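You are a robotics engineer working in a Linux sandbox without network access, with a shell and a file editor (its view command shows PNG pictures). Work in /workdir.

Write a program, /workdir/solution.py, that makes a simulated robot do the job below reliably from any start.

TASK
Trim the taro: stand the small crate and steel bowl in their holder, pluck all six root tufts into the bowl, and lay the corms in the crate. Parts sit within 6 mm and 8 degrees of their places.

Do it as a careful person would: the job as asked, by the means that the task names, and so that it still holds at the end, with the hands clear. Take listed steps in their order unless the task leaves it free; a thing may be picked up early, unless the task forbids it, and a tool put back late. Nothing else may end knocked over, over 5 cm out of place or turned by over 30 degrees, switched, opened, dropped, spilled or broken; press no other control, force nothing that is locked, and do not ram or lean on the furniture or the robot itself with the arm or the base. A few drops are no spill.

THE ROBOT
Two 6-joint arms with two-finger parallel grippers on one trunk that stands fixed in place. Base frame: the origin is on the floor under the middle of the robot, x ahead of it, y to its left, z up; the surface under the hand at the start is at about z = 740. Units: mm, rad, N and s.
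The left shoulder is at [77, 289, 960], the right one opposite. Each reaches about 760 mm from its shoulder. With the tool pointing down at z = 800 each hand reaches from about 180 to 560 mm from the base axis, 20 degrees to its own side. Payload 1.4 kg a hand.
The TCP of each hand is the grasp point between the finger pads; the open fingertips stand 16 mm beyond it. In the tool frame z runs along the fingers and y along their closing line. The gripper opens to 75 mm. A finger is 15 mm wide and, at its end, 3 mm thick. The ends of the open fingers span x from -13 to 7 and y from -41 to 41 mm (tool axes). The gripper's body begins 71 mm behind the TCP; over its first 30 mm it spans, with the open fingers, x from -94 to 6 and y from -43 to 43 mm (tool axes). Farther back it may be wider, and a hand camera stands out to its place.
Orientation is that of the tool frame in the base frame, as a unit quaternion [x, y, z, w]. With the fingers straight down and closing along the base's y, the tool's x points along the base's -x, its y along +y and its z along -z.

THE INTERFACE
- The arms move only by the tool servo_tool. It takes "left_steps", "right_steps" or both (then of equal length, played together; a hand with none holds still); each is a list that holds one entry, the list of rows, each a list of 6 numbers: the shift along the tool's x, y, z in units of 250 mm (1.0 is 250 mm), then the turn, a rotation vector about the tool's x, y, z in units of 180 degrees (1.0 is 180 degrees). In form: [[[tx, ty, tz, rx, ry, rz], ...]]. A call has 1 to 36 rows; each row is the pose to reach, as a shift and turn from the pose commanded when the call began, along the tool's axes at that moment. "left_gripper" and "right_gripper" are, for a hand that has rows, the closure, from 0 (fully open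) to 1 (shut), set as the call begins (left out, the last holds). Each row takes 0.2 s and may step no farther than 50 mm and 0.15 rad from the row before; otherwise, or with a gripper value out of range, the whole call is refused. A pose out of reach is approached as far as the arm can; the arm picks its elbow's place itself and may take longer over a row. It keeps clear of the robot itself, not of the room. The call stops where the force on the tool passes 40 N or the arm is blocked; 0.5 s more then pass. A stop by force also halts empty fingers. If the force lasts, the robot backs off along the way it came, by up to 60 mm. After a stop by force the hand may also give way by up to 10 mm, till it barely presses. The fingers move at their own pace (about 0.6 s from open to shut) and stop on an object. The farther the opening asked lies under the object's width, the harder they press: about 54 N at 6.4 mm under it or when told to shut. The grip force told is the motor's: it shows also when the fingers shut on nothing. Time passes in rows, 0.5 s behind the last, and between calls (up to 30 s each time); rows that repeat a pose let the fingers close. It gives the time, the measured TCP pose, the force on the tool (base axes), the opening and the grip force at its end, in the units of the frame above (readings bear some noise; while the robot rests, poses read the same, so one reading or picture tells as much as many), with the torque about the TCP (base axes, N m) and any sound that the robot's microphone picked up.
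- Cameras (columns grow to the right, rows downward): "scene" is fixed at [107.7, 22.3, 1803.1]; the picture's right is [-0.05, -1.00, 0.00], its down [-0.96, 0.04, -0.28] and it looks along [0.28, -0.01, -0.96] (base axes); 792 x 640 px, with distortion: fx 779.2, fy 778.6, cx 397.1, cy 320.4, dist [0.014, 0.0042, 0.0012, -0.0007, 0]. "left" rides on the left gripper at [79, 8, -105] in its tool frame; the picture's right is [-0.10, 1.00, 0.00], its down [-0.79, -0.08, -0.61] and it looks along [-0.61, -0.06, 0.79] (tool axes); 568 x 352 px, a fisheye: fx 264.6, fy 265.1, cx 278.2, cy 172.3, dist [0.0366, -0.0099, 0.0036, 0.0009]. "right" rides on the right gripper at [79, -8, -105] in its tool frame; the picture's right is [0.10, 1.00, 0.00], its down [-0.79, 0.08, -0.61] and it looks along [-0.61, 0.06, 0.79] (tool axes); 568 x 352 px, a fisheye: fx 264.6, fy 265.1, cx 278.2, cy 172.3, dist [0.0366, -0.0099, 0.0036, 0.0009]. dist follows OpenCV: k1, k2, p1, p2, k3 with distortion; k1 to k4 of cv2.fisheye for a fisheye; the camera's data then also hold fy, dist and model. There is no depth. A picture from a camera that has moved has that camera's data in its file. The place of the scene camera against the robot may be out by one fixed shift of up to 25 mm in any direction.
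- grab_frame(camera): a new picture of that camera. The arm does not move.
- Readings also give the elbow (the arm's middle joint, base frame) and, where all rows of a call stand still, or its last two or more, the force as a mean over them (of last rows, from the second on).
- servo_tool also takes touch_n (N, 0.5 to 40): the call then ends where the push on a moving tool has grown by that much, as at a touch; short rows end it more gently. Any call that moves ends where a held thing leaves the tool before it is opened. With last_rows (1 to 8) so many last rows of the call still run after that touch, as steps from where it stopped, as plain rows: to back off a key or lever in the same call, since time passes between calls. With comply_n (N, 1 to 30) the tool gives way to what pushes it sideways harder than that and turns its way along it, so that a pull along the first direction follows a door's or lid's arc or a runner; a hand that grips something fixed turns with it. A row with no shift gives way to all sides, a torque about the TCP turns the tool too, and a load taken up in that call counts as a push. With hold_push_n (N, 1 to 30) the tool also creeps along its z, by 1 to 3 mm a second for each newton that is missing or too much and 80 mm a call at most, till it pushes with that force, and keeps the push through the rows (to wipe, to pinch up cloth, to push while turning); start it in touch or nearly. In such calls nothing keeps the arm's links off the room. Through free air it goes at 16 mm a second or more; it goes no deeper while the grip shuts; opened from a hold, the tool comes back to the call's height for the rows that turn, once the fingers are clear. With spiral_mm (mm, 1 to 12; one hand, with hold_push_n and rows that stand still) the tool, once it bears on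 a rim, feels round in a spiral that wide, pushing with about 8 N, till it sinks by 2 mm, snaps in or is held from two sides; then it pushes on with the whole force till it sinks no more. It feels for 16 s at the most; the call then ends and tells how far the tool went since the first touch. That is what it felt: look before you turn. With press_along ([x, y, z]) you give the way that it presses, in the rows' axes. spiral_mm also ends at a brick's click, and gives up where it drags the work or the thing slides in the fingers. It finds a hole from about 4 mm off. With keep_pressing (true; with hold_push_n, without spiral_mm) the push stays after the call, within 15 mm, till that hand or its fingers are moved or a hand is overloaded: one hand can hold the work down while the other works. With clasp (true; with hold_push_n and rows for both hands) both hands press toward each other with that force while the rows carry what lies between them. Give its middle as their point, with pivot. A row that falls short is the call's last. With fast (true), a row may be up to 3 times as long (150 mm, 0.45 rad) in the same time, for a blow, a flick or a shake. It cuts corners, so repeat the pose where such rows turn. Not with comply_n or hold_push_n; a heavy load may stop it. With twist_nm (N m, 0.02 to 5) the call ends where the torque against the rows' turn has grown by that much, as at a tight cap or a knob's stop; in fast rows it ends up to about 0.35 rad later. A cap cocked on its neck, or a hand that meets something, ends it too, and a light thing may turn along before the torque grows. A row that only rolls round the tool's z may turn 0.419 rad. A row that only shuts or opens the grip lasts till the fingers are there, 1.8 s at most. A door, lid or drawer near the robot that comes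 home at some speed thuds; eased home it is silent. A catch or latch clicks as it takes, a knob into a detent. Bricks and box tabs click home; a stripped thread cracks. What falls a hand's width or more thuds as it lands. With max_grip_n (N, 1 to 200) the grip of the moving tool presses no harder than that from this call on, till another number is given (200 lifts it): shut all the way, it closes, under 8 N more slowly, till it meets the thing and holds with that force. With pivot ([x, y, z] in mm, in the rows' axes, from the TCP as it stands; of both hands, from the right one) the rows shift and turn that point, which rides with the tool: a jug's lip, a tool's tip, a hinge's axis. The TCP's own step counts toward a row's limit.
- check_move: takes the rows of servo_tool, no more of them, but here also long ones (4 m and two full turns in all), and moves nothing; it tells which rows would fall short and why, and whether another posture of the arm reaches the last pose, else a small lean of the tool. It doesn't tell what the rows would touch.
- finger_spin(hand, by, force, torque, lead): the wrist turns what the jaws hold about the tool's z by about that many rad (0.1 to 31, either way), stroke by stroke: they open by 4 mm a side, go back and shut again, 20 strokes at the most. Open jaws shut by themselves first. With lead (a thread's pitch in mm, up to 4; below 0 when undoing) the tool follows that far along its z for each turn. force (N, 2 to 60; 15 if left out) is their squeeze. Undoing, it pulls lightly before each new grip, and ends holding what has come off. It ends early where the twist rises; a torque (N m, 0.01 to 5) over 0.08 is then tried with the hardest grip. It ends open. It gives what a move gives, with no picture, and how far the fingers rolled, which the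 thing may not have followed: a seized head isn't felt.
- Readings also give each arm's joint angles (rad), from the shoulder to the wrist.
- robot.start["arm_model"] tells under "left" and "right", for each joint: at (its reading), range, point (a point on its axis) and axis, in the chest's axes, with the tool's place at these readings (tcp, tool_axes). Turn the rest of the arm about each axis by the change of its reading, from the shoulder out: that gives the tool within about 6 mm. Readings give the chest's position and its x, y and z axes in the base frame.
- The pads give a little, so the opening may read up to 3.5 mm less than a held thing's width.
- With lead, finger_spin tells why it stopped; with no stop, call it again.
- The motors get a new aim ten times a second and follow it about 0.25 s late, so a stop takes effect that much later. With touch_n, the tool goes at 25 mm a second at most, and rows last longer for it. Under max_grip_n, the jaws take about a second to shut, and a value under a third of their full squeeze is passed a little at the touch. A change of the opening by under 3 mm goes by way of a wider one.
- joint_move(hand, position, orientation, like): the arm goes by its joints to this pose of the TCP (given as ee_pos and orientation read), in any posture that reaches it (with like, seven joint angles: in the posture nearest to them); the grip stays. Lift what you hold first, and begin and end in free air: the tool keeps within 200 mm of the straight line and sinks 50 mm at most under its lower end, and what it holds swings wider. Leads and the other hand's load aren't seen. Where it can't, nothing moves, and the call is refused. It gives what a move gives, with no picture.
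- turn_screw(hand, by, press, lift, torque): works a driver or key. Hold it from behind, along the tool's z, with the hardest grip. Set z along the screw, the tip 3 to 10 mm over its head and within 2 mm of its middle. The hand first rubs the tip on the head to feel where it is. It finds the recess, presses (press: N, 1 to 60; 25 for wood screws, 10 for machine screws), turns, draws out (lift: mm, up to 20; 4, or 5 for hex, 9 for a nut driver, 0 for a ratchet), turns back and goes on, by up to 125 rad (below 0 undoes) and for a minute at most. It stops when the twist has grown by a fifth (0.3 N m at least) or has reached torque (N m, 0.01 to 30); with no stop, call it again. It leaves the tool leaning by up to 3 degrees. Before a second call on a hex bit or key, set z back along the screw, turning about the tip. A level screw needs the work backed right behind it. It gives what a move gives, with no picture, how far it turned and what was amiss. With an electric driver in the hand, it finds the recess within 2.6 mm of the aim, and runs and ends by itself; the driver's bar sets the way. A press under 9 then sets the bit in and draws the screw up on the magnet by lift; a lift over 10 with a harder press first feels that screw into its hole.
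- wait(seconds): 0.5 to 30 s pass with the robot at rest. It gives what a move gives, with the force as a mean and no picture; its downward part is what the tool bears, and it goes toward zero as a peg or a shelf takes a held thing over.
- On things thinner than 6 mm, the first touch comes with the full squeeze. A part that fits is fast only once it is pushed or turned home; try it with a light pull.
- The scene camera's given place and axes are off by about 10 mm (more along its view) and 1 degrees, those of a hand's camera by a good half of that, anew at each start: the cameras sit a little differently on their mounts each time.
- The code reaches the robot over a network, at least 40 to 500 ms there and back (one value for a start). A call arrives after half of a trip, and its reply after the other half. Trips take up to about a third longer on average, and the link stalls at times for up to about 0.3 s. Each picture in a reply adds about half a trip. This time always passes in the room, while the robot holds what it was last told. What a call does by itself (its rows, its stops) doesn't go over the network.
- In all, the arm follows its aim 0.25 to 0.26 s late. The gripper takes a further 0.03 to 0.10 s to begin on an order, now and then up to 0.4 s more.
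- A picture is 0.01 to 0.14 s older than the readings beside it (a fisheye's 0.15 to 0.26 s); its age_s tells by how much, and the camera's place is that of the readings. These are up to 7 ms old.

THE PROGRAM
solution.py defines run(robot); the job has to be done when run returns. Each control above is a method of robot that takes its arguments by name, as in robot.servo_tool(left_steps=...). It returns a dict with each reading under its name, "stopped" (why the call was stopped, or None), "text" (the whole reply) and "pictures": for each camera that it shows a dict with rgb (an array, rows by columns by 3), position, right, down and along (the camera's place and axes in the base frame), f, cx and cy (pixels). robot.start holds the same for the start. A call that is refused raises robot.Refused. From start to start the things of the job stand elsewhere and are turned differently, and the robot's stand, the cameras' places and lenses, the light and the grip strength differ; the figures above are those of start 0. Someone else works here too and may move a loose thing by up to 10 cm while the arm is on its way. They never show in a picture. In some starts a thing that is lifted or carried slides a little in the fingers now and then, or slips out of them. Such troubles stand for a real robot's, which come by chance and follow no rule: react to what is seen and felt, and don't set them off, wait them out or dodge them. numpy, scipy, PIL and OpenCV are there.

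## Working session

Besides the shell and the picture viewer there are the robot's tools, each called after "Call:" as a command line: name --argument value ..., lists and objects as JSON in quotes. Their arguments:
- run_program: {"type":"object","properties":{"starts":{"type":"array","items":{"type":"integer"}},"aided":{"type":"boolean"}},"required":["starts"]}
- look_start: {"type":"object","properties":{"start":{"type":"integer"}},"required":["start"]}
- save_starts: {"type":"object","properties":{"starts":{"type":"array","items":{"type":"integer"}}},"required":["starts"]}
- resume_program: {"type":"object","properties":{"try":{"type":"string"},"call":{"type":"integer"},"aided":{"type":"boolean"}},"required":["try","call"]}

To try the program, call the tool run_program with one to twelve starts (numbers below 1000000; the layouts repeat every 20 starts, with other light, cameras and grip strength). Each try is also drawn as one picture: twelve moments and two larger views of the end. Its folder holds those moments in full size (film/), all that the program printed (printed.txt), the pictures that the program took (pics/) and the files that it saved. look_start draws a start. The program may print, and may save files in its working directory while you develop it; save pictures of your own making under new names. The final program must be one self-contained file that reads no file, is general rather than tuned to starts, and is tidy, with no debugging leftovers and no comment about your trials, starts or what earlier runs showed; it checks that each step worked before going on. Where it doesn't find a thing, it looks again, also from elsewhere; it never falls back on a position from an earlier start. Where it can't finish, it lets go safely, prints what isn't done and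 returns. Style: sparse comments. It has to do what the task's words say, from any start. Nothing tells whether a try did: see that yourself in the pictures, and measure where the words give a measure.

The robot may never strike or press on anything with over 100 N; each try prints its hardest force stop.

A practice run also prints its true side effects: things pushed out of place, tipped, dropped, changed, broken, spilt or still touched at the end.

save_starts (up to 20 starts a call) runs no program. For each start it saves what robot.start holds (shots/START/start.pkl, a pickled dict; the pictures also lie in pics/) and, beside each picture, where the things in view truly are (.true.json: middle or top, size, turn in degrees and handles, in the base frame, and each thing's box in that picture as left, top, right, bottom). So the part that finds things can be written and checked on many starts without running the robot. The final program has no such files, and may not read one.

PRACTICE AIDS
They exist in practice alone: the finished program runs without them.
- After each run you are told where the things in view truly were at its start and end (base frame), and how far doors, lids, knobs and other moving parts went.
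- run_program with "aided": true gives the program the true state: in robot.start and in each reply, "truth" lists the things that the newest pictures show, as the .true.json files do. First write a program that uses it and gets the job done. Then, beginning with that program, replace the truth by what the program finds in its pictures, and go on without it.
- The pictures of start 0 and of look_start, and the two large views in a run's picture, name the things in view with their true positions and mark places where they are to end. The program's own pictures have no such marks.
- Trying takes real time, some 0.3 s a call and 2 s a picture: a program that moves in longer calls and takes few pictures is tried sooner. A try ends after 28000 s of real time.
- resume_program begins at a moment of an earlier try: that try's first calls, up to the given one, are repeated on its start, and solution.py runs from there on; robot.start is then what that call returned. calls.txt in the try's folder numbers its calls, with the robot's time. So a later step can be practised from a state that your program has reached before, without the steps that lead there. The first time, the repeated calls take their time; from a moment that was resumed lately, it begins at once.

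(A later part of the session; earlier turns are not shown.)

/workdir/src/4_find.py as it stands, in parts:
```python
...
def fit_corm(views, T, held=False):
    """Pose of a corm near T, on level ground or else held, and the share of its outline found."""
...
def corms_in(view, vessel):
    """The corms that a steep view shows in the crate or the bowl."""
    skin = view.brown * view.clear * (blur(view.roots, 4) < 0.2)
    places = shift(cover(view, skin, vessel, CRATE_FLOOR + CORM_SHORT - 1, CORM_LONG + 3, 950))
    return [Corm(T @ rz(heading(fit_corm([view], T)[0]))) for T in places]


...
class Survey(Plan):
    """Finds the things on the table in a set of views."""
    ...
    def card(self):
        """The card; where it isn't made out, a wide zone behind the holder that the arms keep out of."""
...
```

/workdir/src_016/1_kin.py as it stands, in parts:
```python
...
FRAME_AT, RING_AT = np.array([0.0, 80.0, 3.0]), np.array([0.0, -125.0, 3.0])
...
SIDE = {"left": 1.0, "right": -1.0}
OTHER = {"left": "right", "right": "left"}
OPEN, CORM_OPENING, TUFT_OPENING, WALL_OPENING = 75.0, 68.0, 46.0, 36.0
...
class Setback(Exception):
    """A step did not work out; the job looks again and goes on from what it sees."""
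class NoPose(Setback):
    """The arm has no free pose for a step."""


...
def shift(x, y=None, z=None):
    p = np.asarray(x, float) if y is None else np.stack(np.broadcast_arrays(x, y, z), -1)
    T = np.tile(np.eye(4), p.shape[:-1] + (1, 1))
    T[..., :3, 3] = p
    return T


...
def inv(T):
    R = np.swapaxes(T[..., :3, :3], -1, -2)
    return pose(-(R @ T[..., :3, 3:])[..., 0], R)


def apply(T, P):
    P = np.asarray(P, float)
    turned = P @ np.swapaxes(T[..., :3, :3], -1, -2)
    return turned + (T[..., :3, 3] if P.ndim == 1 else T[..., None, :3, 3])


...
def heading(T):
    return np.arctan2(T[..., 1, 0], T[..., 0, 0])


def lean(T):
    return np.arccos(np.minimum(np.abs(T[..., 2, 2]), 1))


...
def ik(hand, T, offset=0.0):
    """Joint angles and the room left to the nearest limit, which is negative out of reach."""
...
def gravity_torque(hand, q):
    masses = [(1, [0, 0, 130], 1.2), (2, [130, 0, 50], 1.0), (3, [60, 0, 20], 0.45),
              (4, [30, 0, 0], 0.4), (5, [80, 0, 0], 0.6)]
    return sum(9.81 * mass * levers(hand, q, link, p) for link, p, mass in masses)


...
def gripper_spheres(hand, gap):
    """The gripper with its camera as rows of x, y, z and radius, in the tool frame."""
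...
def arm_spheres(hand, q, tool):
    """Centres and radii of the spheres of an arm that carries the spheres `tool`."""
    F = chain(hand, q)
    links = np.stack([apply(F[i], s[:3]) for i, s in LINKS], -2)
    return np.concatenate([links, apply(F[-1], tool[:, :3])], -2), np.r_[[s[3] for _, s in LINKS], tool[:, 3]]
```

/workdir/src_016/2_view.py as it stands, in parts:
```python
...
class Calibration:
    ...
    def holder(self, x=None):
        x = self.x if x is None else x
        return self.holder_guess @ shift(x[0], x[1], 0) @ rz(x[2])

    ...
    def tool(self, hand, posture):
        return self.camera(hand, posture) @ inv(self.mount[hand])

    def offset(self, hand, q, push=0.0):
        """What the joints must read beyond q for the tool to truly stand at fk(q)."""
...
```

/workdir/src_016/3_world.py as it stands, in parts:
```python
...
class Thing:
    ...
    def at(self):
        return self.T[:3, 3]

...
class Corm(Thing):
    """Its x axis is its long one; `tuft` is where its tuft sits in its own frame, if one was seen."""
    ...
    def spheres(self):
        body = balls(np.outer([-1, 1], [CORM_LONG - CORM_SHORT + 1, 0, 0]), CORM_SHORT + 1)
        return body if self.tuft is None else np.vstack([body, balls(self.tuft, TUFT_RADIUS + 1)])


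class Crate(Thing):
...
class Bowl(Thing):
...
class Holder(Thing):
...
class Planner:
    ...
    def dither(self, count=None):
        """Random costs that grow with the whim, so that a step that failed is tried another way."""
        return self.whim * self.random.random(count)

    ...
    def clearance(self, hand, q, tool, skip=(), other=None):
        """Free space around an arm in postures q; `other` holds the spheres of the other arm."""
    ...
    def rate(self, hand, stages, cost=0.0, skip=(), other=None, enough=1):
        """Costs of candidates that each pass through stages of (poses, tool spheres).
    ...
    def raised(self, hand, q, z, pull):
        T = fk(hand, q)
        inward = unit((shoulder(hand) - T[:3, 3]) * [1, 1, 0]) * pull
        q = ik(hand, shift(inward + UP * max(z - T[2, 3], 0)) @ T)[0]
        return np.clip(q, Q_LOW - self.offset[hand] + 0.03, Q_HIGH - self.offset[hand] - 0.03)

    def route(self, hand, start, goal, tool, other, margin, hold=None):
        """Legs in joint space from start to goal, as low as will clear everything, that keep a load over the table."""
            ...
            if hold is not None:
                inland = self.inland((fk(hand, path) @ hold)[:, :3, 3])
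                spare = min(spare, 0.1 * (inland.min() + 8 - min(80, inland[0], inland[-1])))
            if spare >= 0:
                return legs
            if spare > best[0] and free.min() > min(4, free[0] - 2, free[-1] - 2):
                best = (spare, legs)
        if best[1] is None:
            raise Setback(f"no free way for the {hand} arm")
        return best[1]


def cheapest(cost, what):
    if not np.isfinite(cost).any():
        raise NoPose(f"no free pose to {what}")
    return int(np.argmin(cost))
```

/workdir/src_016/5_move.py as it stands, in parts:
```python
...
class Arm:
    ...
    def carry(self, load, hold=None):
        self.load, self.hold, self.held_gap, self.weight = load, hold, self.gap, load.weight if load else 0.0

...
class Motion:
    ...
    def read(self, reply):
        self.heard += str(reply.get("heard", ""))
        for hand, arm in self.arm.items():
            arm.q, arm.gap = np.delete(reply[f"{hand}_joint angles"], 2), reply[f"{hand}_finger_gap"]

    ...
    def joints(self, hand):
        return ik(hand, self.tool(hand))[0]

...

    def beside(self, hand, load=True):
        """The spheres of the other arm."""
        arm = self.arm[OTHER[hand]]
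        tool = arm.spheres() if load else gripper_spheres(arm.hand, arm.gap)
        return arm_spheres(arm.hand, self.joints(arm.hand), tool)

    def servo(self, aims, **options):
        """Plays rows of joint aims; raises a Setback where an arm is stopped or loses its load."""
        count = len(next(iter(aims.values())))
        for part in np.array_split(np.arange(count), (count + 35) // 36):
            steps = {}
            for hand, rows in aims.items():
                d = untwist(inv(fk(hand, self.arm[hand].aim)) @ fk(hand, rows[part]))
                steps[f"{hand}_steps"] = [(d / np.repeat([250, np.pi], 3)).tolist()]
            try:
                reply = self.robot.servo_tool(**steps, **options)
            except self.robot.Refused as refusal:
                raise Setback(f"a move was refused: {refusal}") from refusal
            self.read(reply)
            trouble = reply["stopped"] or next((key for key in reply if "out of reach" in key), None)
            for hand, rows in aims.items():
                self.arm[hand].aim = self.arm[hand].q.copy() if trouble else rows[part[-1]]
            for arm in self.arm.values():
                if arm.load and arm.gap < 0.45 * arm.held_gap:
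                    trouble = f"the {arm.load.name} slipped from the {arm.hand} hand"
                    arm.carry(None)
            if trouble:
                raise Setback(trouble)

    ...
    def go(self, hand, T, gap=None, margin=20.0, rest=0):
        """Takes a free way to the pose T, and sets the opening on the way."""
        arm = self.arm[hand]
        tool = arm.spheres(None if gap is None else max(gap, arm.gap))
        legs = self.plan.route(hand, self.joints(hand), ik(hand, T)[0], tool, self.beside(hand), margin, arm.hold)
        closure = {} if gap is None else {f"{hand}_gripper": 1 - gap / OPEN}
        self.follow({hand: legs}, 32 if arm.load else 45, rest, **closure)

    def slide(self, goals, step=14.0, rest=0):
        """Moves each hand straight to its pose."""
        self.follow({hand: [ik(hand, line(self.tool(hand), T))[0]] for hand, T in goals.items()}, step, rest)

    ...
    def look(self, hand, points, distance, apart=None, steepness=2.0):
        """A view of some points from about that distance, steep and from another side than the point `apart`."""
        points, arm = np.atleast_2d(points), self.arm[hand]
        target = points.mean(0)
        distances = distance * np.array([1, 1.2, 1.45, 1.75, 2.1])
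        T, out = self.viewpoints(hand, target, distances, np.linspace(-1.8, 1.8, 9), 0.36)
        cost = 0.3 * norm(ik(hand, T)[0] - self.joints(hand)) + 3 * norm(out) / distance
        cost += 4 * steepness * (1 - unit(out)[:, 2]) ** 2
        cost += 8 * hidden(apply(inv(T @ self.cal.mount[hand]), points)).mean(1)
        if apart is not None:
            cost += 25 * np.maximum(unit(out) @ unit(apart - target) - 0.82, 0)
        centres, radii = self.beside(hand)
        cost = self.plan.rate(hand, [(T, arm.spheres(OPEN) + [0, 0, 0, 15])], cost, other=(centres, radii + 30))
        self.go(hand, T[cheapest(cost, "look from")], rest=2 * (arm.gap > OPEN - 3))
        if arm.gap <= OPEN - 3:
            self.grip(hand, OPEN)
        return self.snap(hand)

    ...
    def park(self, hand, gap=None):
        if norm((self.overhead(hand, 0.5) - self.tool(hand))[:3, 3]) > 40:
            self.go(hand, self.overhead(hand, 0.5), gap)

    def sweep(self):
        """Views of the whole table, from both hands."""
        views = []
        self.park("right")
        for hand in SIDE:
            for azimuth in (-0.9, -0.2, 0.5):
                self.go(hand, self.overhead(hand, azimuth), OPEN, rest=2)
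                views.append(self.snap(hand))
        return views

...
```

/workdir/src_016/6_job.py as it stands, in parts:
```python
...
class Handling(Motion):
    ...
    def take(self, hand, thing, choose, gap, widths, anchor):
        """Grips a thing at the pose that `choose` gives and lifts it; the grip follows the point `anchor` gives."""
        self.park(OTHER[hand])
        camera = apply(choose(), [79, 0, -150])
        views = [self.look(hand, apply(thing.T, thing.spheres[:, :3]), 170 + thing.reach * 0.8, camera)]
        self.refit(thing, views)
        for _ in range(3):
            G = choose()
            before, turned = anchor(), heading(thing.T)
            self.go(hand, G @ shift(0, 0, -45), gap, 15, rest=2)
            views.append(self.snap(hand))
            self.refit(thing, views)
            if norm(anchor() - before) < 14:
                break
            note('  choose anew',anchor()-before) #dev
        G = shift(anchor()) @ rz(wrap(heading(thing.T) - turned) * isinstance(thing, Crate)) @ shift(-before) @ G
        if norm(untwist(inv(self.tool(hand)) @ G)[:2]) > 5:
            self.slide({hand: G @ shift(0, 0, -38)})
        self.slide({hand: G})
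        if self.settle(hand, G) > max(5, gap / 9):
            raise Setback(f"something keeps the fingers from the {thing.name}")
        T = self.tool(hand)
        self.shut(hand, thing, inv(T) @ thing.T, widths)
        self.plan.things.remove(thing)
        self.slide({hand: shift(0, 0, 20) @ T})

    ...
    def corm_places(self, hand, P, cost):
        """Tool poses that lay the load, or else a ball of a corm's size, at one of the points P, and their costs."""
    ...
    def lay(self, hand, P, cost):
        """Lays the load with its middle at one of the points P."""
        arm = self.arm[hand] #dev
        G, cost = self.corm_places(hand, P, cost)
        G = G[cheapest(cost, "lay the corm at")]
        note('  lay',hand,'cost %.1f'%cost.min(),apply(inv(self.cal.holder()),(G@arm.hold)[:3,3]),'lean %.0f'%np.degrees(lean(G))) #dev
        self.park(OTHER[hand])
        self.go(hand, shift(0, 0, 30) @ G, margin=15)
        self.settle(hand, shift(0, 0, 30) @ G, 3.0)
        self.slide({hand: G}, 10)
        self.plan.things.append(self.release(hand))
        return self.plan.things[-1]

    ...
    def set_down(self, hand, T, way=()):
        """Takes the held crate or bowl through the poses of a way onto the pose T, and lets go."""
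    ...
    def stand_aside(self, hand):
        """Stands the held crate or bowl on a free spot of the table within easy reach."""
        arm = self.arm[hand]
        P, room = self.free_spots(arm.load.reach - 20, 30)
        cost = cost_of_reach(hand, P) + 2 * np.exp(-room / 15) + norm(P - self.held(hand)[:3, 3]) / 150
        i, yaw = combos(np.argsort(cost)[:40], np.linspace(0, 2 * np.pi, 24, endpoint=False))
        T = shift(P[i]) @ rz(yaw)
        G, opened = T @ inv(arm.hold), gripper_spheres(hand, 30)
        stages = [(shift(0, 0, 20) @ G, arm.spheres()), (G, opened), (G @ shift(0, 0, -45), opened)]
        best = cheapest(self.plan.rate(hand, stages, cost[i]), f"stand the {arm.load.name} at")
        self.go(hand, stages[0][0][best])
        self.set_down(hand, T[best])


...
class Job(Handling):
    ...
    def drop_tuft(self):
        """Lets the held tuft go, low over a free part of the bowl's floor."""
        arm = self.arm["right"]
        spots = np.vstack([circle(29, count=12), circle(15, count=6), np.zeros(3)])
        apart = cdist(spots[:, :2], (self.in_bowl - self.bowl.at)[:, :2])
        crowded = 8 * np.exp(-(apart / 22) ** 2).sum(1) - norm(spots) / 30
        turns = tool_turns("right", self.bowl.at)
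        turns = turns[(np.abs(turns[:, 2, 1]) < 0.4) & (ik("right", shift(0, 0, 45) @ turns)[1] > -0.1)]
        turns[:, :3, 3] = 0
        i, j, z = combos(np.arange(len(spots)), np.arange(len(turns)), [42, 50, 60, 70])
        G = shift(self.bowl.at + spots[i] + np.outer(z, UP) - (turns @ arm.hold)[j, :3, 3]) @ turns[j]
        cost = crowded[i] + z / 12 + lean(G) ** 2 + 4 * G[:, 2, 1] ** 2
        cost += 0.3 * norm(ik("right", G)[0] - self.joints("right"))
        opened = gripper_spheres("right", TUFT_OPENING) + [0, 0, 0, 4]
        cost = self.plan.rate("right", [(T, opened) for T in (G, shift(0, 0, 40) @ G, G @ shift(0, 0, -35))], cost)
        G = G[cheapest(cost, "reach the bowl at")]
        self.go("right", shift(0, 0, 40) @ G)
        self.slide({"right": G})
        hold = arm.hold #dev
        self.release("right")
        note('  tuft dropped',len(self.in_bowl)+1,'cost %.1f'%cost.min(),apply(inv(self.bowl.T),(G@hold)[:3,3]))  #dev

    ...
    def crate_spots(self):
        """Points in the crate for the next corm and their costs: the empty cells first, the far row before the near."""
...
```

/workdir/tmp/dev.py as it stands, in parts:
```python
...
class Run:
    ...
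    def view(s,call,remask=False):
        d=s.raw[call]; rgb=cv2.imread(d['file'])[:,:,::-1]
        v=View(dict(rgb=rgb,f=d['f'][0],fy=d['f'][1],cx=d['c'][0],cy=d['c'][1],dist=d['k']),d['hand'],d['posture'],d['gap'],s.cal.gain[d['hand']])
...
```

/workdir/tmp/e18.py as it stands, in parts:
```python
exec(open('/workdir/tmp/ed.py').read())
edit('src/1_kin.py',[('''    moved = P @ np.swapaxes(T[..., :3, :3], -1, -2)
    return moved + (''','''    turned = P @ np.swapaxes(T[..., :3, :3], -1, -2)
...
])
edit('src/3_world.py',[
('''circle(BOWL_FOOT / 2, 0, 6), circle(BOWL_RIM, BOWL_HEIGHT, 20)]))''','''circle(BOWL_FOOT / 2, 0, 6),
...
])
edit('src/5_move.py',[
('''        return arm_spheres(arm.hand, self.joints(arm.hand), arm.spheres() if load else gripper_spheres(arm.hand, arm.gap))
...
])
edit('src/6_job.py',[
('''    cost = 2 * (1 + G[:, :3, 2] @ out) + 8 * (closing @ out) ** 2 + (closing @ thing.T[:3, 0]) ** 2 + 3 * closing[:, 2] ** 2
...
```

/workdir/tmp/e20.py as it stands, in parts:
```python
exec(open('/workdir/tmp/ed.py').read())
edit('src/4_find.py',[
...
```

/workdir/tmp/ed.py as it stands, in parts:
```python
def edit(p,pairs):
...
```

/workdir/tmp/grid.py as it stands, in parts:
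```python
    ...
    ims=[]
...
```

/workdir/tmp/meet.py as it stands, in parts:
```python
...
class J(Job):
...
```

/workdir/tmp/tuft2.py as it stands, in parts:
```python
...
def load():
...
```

```bash
cd /workdir && awk -F'[][ ]' '$2>=415 && $2<=470' runs/019_start212/dev.txt | grep -v "truth err" | cut -c1-250
```

```text
[415 1046s]   lay left cost 9.9 [-30.  80.  36.] lean 26
[416 1054s]     settle 2.9 -> 2.9 in 0
[422 1064s]   in crate 4 of 4
[422 1064s] STEP 0 0 2
[422 1064s] crate next left [409.6   -8.07 759.72] grip 0.9 {'left': np.float64(8.414330981004262), 'right': np.float64(11.859215719725404)}
[424 1070s]   refit corm 1 share 0.88 [2.02 1.19 0.06]
[426 1074s]   refit corm 1 share 1.00 [-2.64 -1.14 -0.07]
[426 1074s]   refit corm 2 share 0.93 [-0.89 -0.27 -0.31]
[429 1079s]     settle 2.7 -> 0.5 in 2
[430 1080s]   shut left corm 41.1
[431 1082s]   lay left cost 9.9 [-30. 146.  29.] lean 17
[431 1082s] SETBACK no free way for the left arm
[431 1082s]   lay left cost 1.2 [-178.   78.   21.] lean 17
[432 1089s]     settle 1.4 -> 1.4 in 0
[436 1094s]   refit corm 1 share 1.00 [-2.37  0.75 -0.07]
[454 1140s]   vessel crate share 0.82 [565.26  11.16 741.22]
[454 1140s]   vessel bowl share 0.61 [ 572.9  -188.16  740.5 ]
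[454 1140s] survey [('crate', [567.0, 16.0, 743.0], False, 0), ('bowl', [570.0, -189.0, 743.0], False, 0), ('corm', [544.0, 13.0, 769.0], False, True), ('corm', [597.0, -50.0, 769.0], False, True), ('corm', [602.0, 79.0, 769.0], False, True), ('corm'
[454 1140s] STEP 0 0 2
[454 1140s] crate next left [385.    11.49 759.55] grip 0.7 {'left': np.float64(8.440293139262923), 'right': np.float64(12.261284220334794)}
[457 1154s]   refit corm 1 share 0.90 [-0.55 -3.56  0.02]
[459 1158s]   refit corm 1 share 0.97 [3.11 1.98 0.04]
[459 1158s]   refit corm 2 share 0.82 [ 0.76 -0.13 -0.18]
[462 1164s]     settle 2.8 -> 0.9 in 2
[463 1166s]   shut left corm 42.0
[464 1167s]   lay left cost 11.1 [-30. 146.  29.] lean 17
[464 1167s] SETBACK no free way for the left arm
[464 1167s]   lay left cost 1.1 [-178.  100.   21.] lean 9
[465 1173s]     settle 0.6 -> 0.6 in 0
[469 1178s]   refit corm 1 share 0.90 [ 1.83  4.15 -0.01]
```

```bash
cd /workdir && cat > tmp/q209b.py <<'E'
exec(open('/workdir/tmp/dev.py').read())
import re
def arms(r,rep):
    out={}
    for h in SIDE:
        q=np.delete(rep[h+'_joint angles'],2); T=r.cal.tool(h,(q,0*q,gravity_torque(h,q)))
        out[h]=arm_spheres(h,ik(h,T)[0],gripper_spheres(h,rep[h+'_finger_gap']))
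    (a,ra),(b,rb)=out.values(); d=cdist(a,b)-ra[:,None]-rb; i,j=np.unravel_index(d.argmin(),d.shape)
    return d.min(),i,j
r=Run('019_start209')
for i in (354,355,356,357,358,360,362,363,364): print(i,arms(r,r.log[i-1][2]))
for d in sorted(glob.glob('runs/01[4579]_start*')):
    r=Run(d[5:]); txt=open(d+'/dev.txt').read()
    calls=[int(a) for a in re.findall(r'\[(\d+) \d+s\]   tuft dropped',txt)]
    print(d[5:],[int(arms(r,r.log[c-3][2])[0]) for c in calls],'meet',[int(arms(r,r.log[int(c)-1][2])[0]) for c in re.findall(r'\[(\d+) \d+s\]   shut left corm',txt)[:6]])
E
python tmp/q209b.py
```

```text
354 (np.float64(58.281455847310006), np.int64(16), np.int64(126))
355 (np.float64(19.907533325100694), np.int64(90), np.int64(11))
356 (np.float64(13.31971193629716), np.int64(90), np.int64(11))
357 (np.float64(17.650569549729354), np.int64(90), np.int64(11))
358 (np.float64(12.986386628541062), np.int64(90), np.int64(11))
360 (np.float64(13.835016947535607), np.int64(90), np.int64(11))
362 (np.float64(12.527991508235075), np.int64(90), np.int64(11))
363 (np.float64(11.41667475010221), np.int64(90), np.int64(11))
364 (np.float64(9.754199303532111), np.int64(90), np.int64(11))
014_start40 [157, 189, 297, 204, 266, 258] meet [4, 5, 5, 14, 3, 5]
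014_start41 [306, 194, 284, 224, 253, 272] meet [9, 5, 17, 4, 4, 6]
014_start42 [262, 253, 181, 130, 44, 213] meet [8, 7, 7, 3, 11, 4]
014_start43 [234, 224, 272, 210, 254, 265] meet [5, 8, 8, 15, 7, 8]
014_start44 [230, 330, 289, 240, 295, 245] meet [1, 11, 17, 4, 3, 10]
014_start45 [285, 285, 287, 216, 270, 279] meet [10, 2, 5, 18, 4, 2]
014_start46 [391, 373, 340, 301, 242, 326] meet [9, 15, 4, 11, 8, 2]
014_start47 [307, 260, 329, 353, 364, 312] meet [5, 16, 6, 4, 2, 7]
015_start48 [318, 225, 230, 214, 82, 205] meet [9, 4, 13, 5, 10, 11]
015_start49 [70, 21, 69, 59, 80, 81] meet [5, 8, 7, 8, 483, 13]
015_start50 [308, 291, 285, 282, 283, 238] meet [9, 8, 9, 14, 10, 3]
015_start51 [344, 368, 342, 365, 292, 282] meet [5, 4, 8, 8, 6, 4]
015_start52 [162, 294, 288, 222, 197, 231] meet [6, 7, 2, 7, 11, 9]
015_start53 [310, 67, 145, 270, 205, 150] meet [4, 4, 7, 6, 2, 4]
015_start54 [308, 204, 289, 101, 224, 217] meet [4, 6, 3, 9, 4, 4]
015_start55 [243, 263, 286, 211, 257, 272] meet [11, 3, 6, 4, 1, 4]
017_start56 [54, 32, 39, 43, 1, 81] meet [3, 8, 8, 5, 8, 18]
017_start57 [84, 128, 217, 203, 196, 140] meet [7, 5, 16, 7, 3, 10]
017_start58 [389, 380, 225, 293, 339, 347] meet [4, 6, 8, 9, 5, 12]
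017_start59 [200, 256, 205, 121, 249, 141] meet [8, 7, 14, 6, 8, 13]
017_start60 [160, 165, 270, 213, 109, 257] meet [6, 2, 2, 12, 5, 4]
017_start61 [307, 126, 259, 143, 202, 81] meet [2, 2, 16, 4, 7, 4]
017_start62 [75, 103, 108, 126, 124, 241] meet [6, 5, 4, 6, 20, 5]
017_start63 [231, 292, 232, 111, 273, 276] meet [7, 4, 5, 14, 6, 14]
019_start200 [307, 72, 302, 45, 264, 102] meet [6, 6, 4, 16, 6, 5]
019_start201 [311, 243, 274, 217, 67, 227] meet [3, 4, 12, 2, 4, 6]
019_start204 [233, 312, 283, 247, 267, 275] meet [4, 6, 10, 3, 13, 11]
019_start208 [101, 139, 158, 201, 145, 167] meet [10, 5, 5, 5, 4, 9]
019_start209 [52, 21, 1, 90] meet [7, 13, 6, 10, 481, 9]
019_start210 [310, 285, 294, 152, 265, 277] meet [8, 4, 2, 17, 7, 2]
019_start212 [262, 162, 216, 144, 253, 211] meet [7, 4, 5, 8, 7, 8]
019_start216 [159, 14, 53, 58, 36, 61] meet [3, 8, 8, 4, 11, 20]
```

```bash
cd /workdir && cat > tmp/close.py <<'E'
exec(open('/workdir/tmp/dev.py').read())
import re
def arms(r,rep):
    out={}
    for h in SIDE:
        q=np.delete(rep[h+'_joint angles'],2); T=r.cal.tool(h,(q,0*q,gravity_torque(h,q)))
        out[h]=arm_spheres(h,ik(h,T)[0],gripper_spheres(h,rep[h+'_finger_gap']))
    (a,ra),(b,rb)=out.values(); d=cdist(a,b)-ra[:,None]-rb
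    return d.min()
for d in sorted(glob.glob('runs/%s_start*'%sys.argv[1])):
    r=Run(d[5:]); txt=open(d+'/dev.txt').read()
    spans=list(zip([int(a) for a in re.findall(r'\[(\d+) \d+s\]   meet cost',txt)],[int(a) for a in re.findall(r'\[(\d+) \d+s\]   parted',txt)]))
    drops=[int(a) for a in re.findall(r'\[(\d+) \d+s\]   tuft dropped',txt)]
    res=[(int(arms(r,rep)),i+1) for i,(n,kw,rep) in enumerate(r.log) if n=='servo_tool' and not any(a<=i+1<=b+4 for a,b in spans)]
    print(d[5:],sorted(res)[:3],end=' | ')
E
python tmp/close.py '01[457]'
cat > tmp/q212.py <<'E'
exec(open('/workdir/tmp/dev.py').read())
note=lambda *a:None
import ast
r=Run('019_start212'); H=r.cal.holder()
txt=open(r.dir+'/dev.txt').read()
print([l for l in txt.splitlines() if l.startswith('[454') and 'survey' in l])
print(r.cal.holder()[:3,3])
E
echo; python tmp/q212.py
```

```text
014_start40 [(70, 56), (84, 55), (87, 57)] | 014_start41 [(57, 92), (58, 89), (58, 93)] | 014_start42 [(44, 55), (60, 59), (63, 54)] | 014_start43 [(66, 57), (67, 56), (68, 55)] | 014_start44 [(73, 80), (79, 84), (81, 88)] | 014_start45 [(61, 89), (78, 84), (79, 81)] | 014_start46 [(66, 55), (70, 51), (77, 95)] | 014_start47 [(7, 293), (16, 292), (43, 115)] | 015_start48 [(5, 313), (10, 349), (11, 383)] | 015_start49 [(52, 275), (52, 278), (64, 54)] | 015_start50 [(49, 90), (69, 85), (70, 88)] | 015_start51 [(59, 88), (60, 55), (68, 80)] | 015_start52 [(50, 56), (62, 52), (63, 60)] | 015_start53 [(71, 55), (71, 56), (74, 54)] | 015_start54 [(58, 60), (64, 56), (71, 59)] | 015_start55 [(36, 25), (57, 55), (57, 56)] | 017_start56 [(62, 81), (67, 84), (70, 93)] | 017_start57 [(94, 151), (96, 51), (96, 155)] | 017_start58 [(64, 56), (68, 82), (69, 52)] | 017_start59 [(59, 64), (62, 56), (62, 62)] | 017_start60 [(81, 80),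 (85, 57), (86, 58)] | 017_start61 [(60, 94), (75, 55), (75, 59)] | 017_start62 [(66, 54), (67, 109), (74, 107)] | 017_start63 [(70, 55), (74, 25), (76, 84)] | 
["[454 1140s] survey [('crate', [567.0, 16.0, 743.0], False, 0), ('bowl', [570.0, -189.0, 743.0], False, 0), ('corm', [544.0, 13.0, 769.0], False, True), ('corm', [597.0, -50.0, 769.0], False, True), ('corm', [602.0, 79.0, 769.0], False, True), ('corm', [597.0, 19.0, 769.0], False, True), ('corm', [385.0, 11.0, 760.0], False, True), ('corm', [389.0, -99.0, 760.0], False, True)]"]
[568.418 -64.425 740.   ]
```

```bash
cd /workdir && cat > tmp/close2.py <<'E'
exec(open('/workdir/tmp/dev.py').read())
for d,cs in (('014_start47',(292,293,294)),('015_start48',(312,313,349,383))):
    r=Run(d)
    for c in cs:
        rep=r.log[c-1][2]
        if 'left_ee_pos' not in rep: continue
        out={}
        for h in SIDE:
            q=np.delete(rep[h+'_joint angles'],2); T=r.cal.tool(h,(q,0*q,gravity_torque(h,q)))
            out[h]=arm_spheres(h,ik(h,T)[0],gripper_spheres(h,rep[h+'_finger_gap']))
        (a,ra),(b,rb)=out.values(); D=cdist(a,b)-ra[:,None]-rb; i,j=np.unravel_index(D.argmin(),D.shape)
        print(d,c,list(r.log[c-1][1]),np.round(rep['left_ee_pos']),np.round(rep['right_ee_pos']),'%.0f'%D.min(),i,j,a[i].round(),b[j].round())
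E
python tmp/close2.py; awk -F'[][ ]' '$2>=285 && $2<=296' runs/014_start47/dev.txt | cut -c1-150;  awk -F'[][ ]' '$2>=305 && $2<=316' runs/015_start48/dev.txt | cut -c1-150
```

```text
014_start47 292 ['left_steps'] [469. 125. 876.] [453.  84. 885.] 16 15 14 [436. 105. 887.] [449.  97. 881.]
014_start47 293 ['left_steps', 'left_gripper'] [469. 126. 875.] [452.  85. 886.] 8 13 16 [458. 102. 887.] [461.  95. 889.]
014_start47 294 ['right_steps', 'left_steps'] [471. 146. 873.] [453.  55. 891.] 56 14 14 [458. 123. 886.] [448.  68. 887.]
015_start48 312 ['left_steps'] [474.  33. 839.] [470.   9. 837.] 22 125 20 [435.  19. 827.] [453.  10. 834.]
015_start48 313 ['left_steps', 'left_gripper'] [473.  34. 838.] [470.  10. 837.] 5 125 16 [451.  19. 834.] [452.  17. 839.]
015_start48 349 ['left_steps', 'left_gripper'] [476. -47. 871.] [473. -74. 865.] 10 15 124 [469. -61. 889.] [475. -67. 884.]
015_start48 383 ['left_steps', 'left_gripper'] [482.  38. 832.] [470.   9. 836.] 12 125 14 [457.  27. 826.] [458.  15. 825.]
[285 727s]     settle 2.3 -> 1.6 in 4
[286 728s]   shut right corm 22.1
[287 730s]   meet cost 2.1 [460.  80. 875.] 1.4 1.5 1.0 -0.25 0.3 [0.01 0.89 1.65 0.85 0.29 1.98]
[291 748s]   held share 0.60 [-1.72  0.99  0.66  0.    0.01 -0.04]
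[292 750s]     settle 2.2 -> 2.2 in 0
[293 752s]   shut left corm 42.8
[294 755s] SOUND heard pop
[294 755s]   parted 47
[305 733s]   shut right corm 22.8
[306 734s]   meet cost 1.6 [460.   0. 845.] 1.4 1.5 -0.5 0.0 -0.3 [ 0.34  0.53  2.1  -0.32  0.65 -1.1 ]
[309 749s]   held share 0.88 [-1.94 -2.18  1.15  0.    0.02 -0.  ]
[312 754s]     settle 3.0 -> 2.1 in 2
[313 756s]   shut left corm 36.1
[314 759s] SOUND heard pop
[314 759s]   parted 52
```

```bash
cd /workdir && cat > tmp/q212.py <<'E'
exec(open('/workdir/tmp/meet.py').read().split("rng=np")[0])
r=Run('019_start212'); H=r.cal.holder()
views=[r.view(c) for c in r.calls if 437<=c<=454]
sv=Survey(views,H); card=Survey([r.view(c) for c in r.calls[:18]],H).card(); print('card',card.at,np.degrees(heading(card.T)),card.width)
j=J(568,-64); j.cal=r.cal; j.crate=Crate(H@shift(FRAME_AT)); j.bowl=Bowl(H@shift(RING_AT)); j.plan.things[1:]=[Holder(H),card,j.crate,j.bowl]
j.plan.things+=corms_in([v for v in views if v.hand=='left'][3],j.crate)+[Corm(shift(389,-99,760))]
print([c.at.round() for c in j.corms])
for h in SIDE: j.plan.offset[h]=r.cal.offset(h,np.array([0.3,0.7,1.4,0.7,1.5,0.0]))
def setarm(c):
    rep=r.log[c-1][2]; j.heard=''; j.read(rep)
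    for a in j.arm.values(): a.aim=a.q.copy()
setarm(463); v=r.view(459); T,sh=fit_corm([r.view(457),v],shift(385,11,760)); c=Corm(T); c.bare=True
j.arm['left'].carry(c,inv(j.tool('left'))@T); setarm(464)
P,cost=j.crate_spots(); G,cost=j.corm_places('left',P,cost); arm=j.arm['left']
for k in np.argsort(cost)[:6]:
    goal=shift(0,0,30)@G[k]; q=ik('left',goal)[0]; q0=j.joints('left')
    print('%.1f'%cost[k],apply(inv(H),(G[k]@arm.hold)[:3,3]).round(),q0,q,'free',j.plan.clearance('left',np.array([q0,q]),arm.spheres(),other=j.beside('left')))
    try: legs=j.plan.route('left',q0,q,arm.spheres(),j.beside('left'),15,arm.hold); print('  ok',len(legs),j.plan.clearance('left',np.vstack(legs),arm.spheres()).min())
    except Setback as e:
        print('  ',e); a=j.plan.raised('left',q,goal[2,3]+75,0); path=np.linspace(q,a,10); print('   up',j.plan.clearance('left',path,arm.spheres()).round(1),[ (type(t).__name__) for t in j.plan.things if j.plan.clearance('left',path,arm.spheres(),skip=[t]).min()>j.plan.clearance('left',path,arm.spheres()).min()])
        a=j.plan.raised('left',q0,goal[2,3]+75,0); path=np.linspace(q0,a,10); print('   start up',j.plan.clearance('left',path,arm.spheres()).round(1))
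E
python tmp/q212.py
```

```text
card [710.02  -89.552 740.   ] -5.137748406826924 440.0
[array([597.,  19., 769.]), array([597., -50., 769.]), array([544.,  13., 769.]), array([602.,  79., 769.]), array([389., -99., 760.])]
10.5 [-30. 146.  36.] [ 0.78   0.815  1.475  0.698  1.579 -0.528] [0.564 1.115 0.845 0.971 2.137 0.618] free [21.448 11.507]
  ok 3 8.300162237548307
10.8 [-30. 135.  29.] [ 0.78   0.815  1.475  0.698  1.579 -0.528] [0.459 1.089 0.869 0.926 1.725 0.526] free [21.448 12.678]
  ok 3 9.118225957993559
10.9 [-30. 146.  36.] [ 0.78   0.815  1.475  0.698  1.579 -0.528] [ 0.416  1.169  0.675  1.214  1.282 -1.284] free [21.448  6.634]
  ok 2 4.320037435932633
11.3 [-30. 146.  29.] [ 0.78   0.815  1.475  0.698  1.579 -0.528] [ 0.416  1.172  0.697  1.189  1.282 -1.284] free [21.448  6.634]
   no free way for the left arm
   up [  6.6   2.9  -0.9  -4.7 -12.8 -20.9 -24.5 -16.5  -8.5  -3.2] ['Crate']
   start up [21.4 31.8 35.  35.  35.  35.  35.  35.  35.  35. ]
11.4 [-30. 146.  36.] [ 0.78   0.815  1.475  0.698  1.579 -0.528] [0.504 1.119 0.793 1.052 1.987 0.868] free [21.448 10.516]
  ok 3 8.214128201127664
11.7 [-30. 146.  29.] [ 0.78   0.815  1.475  0.698  1.579 -0.528] [0.504 1.124 0.81  1.03  1.987 0.868] free [21.448 10.516]
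  ok 3 6.717696053108625
```

```bash
cd /workdir && cat > tmp/e21.py <<'E'
exec(open('/workdir/tmp/ed.py').read())
edit('src/1_kin.py',[('"""The arm has no free pose for a step."""','"""The arm has no free pose for a step, or no free way to it."""')])
edit('src/3_world.py',[('raise Setback(f"no free way for the {hand} arm")','raise NoPose(f"no free way for the {hand} arm")')])
edit('src/5_move.py',[
(('''    def beside(self, hand, load=True):''','''    def servo(self'''),'''    def beside(self, hand, spare=0.0, load=True):
        """The spheres of the other arm."""
        arm = self.arm[OTHER[hand]]
        tool = arm.spheres() if load else gripper_spheres(arm.hand, arm.gap)
        centres, radii = arm_spheres(arm.hand, self.joints(arm.hand), tool)
        return centres, radii + spare

'''),
('''ik(hand, T)[0], tool, self.beside(hand), margin, arm.hold)''','''ik(hand, T)[0], tool, self.beside(hand, 10), margin, arm.hold)'''),
('''    def slide(self, goals''','''    def go_best(self, hand, T, cost, what, **how):
        """Goes to the cheapest of the poses T to which a way is free, and gives its index."""
        for best in shortlist(cost, what):
            with suppress(NoPose):
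                self.go(hand, T[best], **how)
                return best
        raise NoPose(f"no free way to {what}")

    def slide(self, goals'''),
('''        centres, radii = self.beside(hand)
        cost = self.plan.rate(hand, [(T, arm.spheres(OPEN) + [0, 0, 0, 15])], cost, other=(centres, radii + 30))
        self.go(hand, T[cheapest(cost, "look from")], rest=2 * (arm.gap > OPEN - 3))
''','''        cost = self.plan.rate(hand, [(T, arm.spheres(OPEN) + [0, 0, 0, 15])], cost, other=self.beside(hand, 30))
        self.go_best(hand, T, cost, "look from", rest=2 * (arm.gap > OPEN - 3))
'''),
('''    def sweep(self):''','''    def make_way(self, hand, T):
        """Parks the other hand if it is near the arm at one of the poses T."""
        (P, r), (centres, radii) = arm_spheres(hand, ik(hand, T)[0], self.arm[hand].spheres()), self.beside(hand)
        if min((cdist(p, centres) - r[:, None] - radii).min() for p in P) < 65 + 500 * self.plan.dither():
            self.park(OTHER[hand])

    def sweep(self):'''),
])
edit('src/3_world.py',[(('''def cheapest(cost, what):''',None),'''def shortlist(cost, what):
    """Indices of the few cheapest candidates."""
    if not np.isfinite(cost).any():
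        raise NoPose(f"no free pose to {what}")
    return np.argsort(cost)[:min(np.isfinite(cost).sum(), 10)]


def cheapest(cost, what):
    return shortlist(cost, what)[0]
''')])
edit('src/6_job.py',[
('''        G = G[cheapest(cost, "lay the corm at")]
        note('  lay',hand,'cost %.1f'%cost.min(),apply(inv(self.cal.holder()),(G@arm.hold)[:3,3]),'lean %.0f'%np.degrees(lean(G))) #dev
        self.park(OTHER[hand])
        self.go(hand, shift(0, 0, 30) @ G, margin=15)
''','''        self.park(OTHER[hand])
        G = G[self.go_best(hand, shift(0, 0, 30) @ G, cost, "lay the load at", margin=15)]
        note('  lay',hand,'cost %.1f'%cost.min(),apply(inv(self.cal.holder()),(G@arm.hold)[:3,3]),'lean %.0f'%np.degrees(lean(G))) #dev
'''),
('''        best = cheapest(self.plan.rate(hand, stages, cost[i]), f"stand the {arm.load.name} at")
        self.go(hand, stages[0][0][best])
        self.set_down(hand, T[best])
''','''        cost = self.plan.rate(hand, stages, cost[i])
        self.set_down(hand, T[self.go_best(hand, shift(0, 0, 20) @ G, cost, f"stand the {arm.load.name} at")])
'''),
('''        G = G[cheapest(cost, "reach the bowl at")]
        self.go("right", shift(0, 0, 40) @ G)
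''','''        self.make_way("right", G[shortlist(cost, "reach the bowl at")])
        G = G[self.go_best("right", shift(0, 0, 40) @ G, cost, "reach the bowl at")]
'''),
])
E
python tmp/e21.py; python build.py; python tmp/lint.py; grep -n "beside(" solution.py; sed -n '/def meeting/,/def check_root/p' solution.py
```

```text
2058 lines
unused top ['run']
stored only set()
undefined top x
undefined top y
0 lines over 120 []
1222:    def beside(self, hand, spare=0.0, load=True):
1291:        legs = self.plan.route(hand, self.joints(hand), ik(hand, T)[0], tool, self.beside(hand, 10), margin, arm.hold)
1337:        view.beside = self.beside(hand, load=False) if mask_other else (np.zeros((0, 3)), np.zeros(0))
1361:        cost = self.plan.rate(hand, [(T, arm.spheres(OPEN) + [0, 0, 0, 15])], cost, other=self.beside(hand, 30))
1379:        (P, r), (centres, radii) = arm_spheres(hand, ik(hand, T)[0], self.arm[hand].spheres()), self.beside(hand)
1397:                              np.where(unit(out)[:, 2] > 0.55, 0, np.inf), other=self.beside(hand), enough=len(T))
    def meeting(self):
        """A pose for the right hand with its corm, and the left hand's grip in the corm's frame."""
        right = self.arm["right"]
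        out = unit(right.load.tuft)
        across = unit(np.cross(out, [1.0, 0, 0]))
        roll, pitch, flip = combos([-0.5, -0.25, 0, 0.25, 0.5], [-0.6, -0.3, 0, 0.3, 0.6], [0, np.pi])
        facing = pose(np.zeros(3), np.column_stack([np.cross(across, out), across, out]))
        grips = facing @ rx(roll) @ ry(pitch) @ rz(flip) @ shift(3, 0, 0)
        opened, closed = gripper_spheres("left", OPEN), gripper_spheres("right", right.gap)
        free = np.array([(cdist(apply(G, opened[:, :3]), closed[:, :3]) - opened[:, 3:] - closed[:, 3]).min()
                         for G in right.hold @ grips])
        awkward = np.where(free > 2, 3 * roll ** 2 + 3 * pitch ** 2 + np.maximum(12 - free, 0), np.inf)
        x, y, z, azimuth, tilt, spin = combos([280, 340, 400, 460], [-80, 0, 80], [30, 60, 95, 135],
                                              np.linspace(0.4, 1.9, 4), np.linspace(0.4, 1.5, 4), np.linspace(-2, 2, 9))
        T = pointing(np.c_[x, y, z + TABLE_Z + 75], azimuth, tilt, spin)
        below = (T @ right.hold)[:, :3, 3]
        cost = z / 60 + 10 * np.exp(-self.plan.inland(below) / 30)
        cost += sum(1.5 * (norm((below - thing.at)[:, :2]) < thing.reach) for thing in (self.crate, self.bowl))
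        reach = np.max([self.plan.room("left", T @ right.hold @ G) for G in grips[np.isfinite(awkward)]] + [0 * x], 0)
        cost = self.plan.rate("right", [(T, right.spheres() + [0, 0, 0, 5]), (T @ shift(0, 0, -45), closed)],
                              np.where(reach > 0.08, cost, np.inf), enough=200)
        i, j = combos(np.argsort(cost)[:300], np.arange(len(grips)))
        G = T[i] @ right.hold @ grips[j]
        cost = cost[i] + awkward[j] + 4 * np.exp(-np.abs(self.plan.room("left", G)) / 0.15)
        wide = opened + [0, 0, 0, 8]
        cost = self.plan.rate("left", [(G, wide), (G @ shift(0, 0, -55), wide)], cost, enough=10)
        best = cheapest(cost, "bring the hands together at")
        return T[i[best]], grips[j[best]]

    def check_root(self):
```

```bash
cd /workdir && ls && wc -l src/*.py solution.py
```

```text
build.py
dev
pics
runs
shots
sol_clean_017.py
solution.py
src
src_007
src_008
src_010
src_012
src_014
src_015
src_016
src_016pre
src_old
start0
tmp
   239 src/1_kin.py
   440 src/2_view.py
   228 src/3_world.py
   251 src/4_find.py
   269 src/5_move.py
   663 src/6_job.py
  2058 solution.py
  4148 total
```

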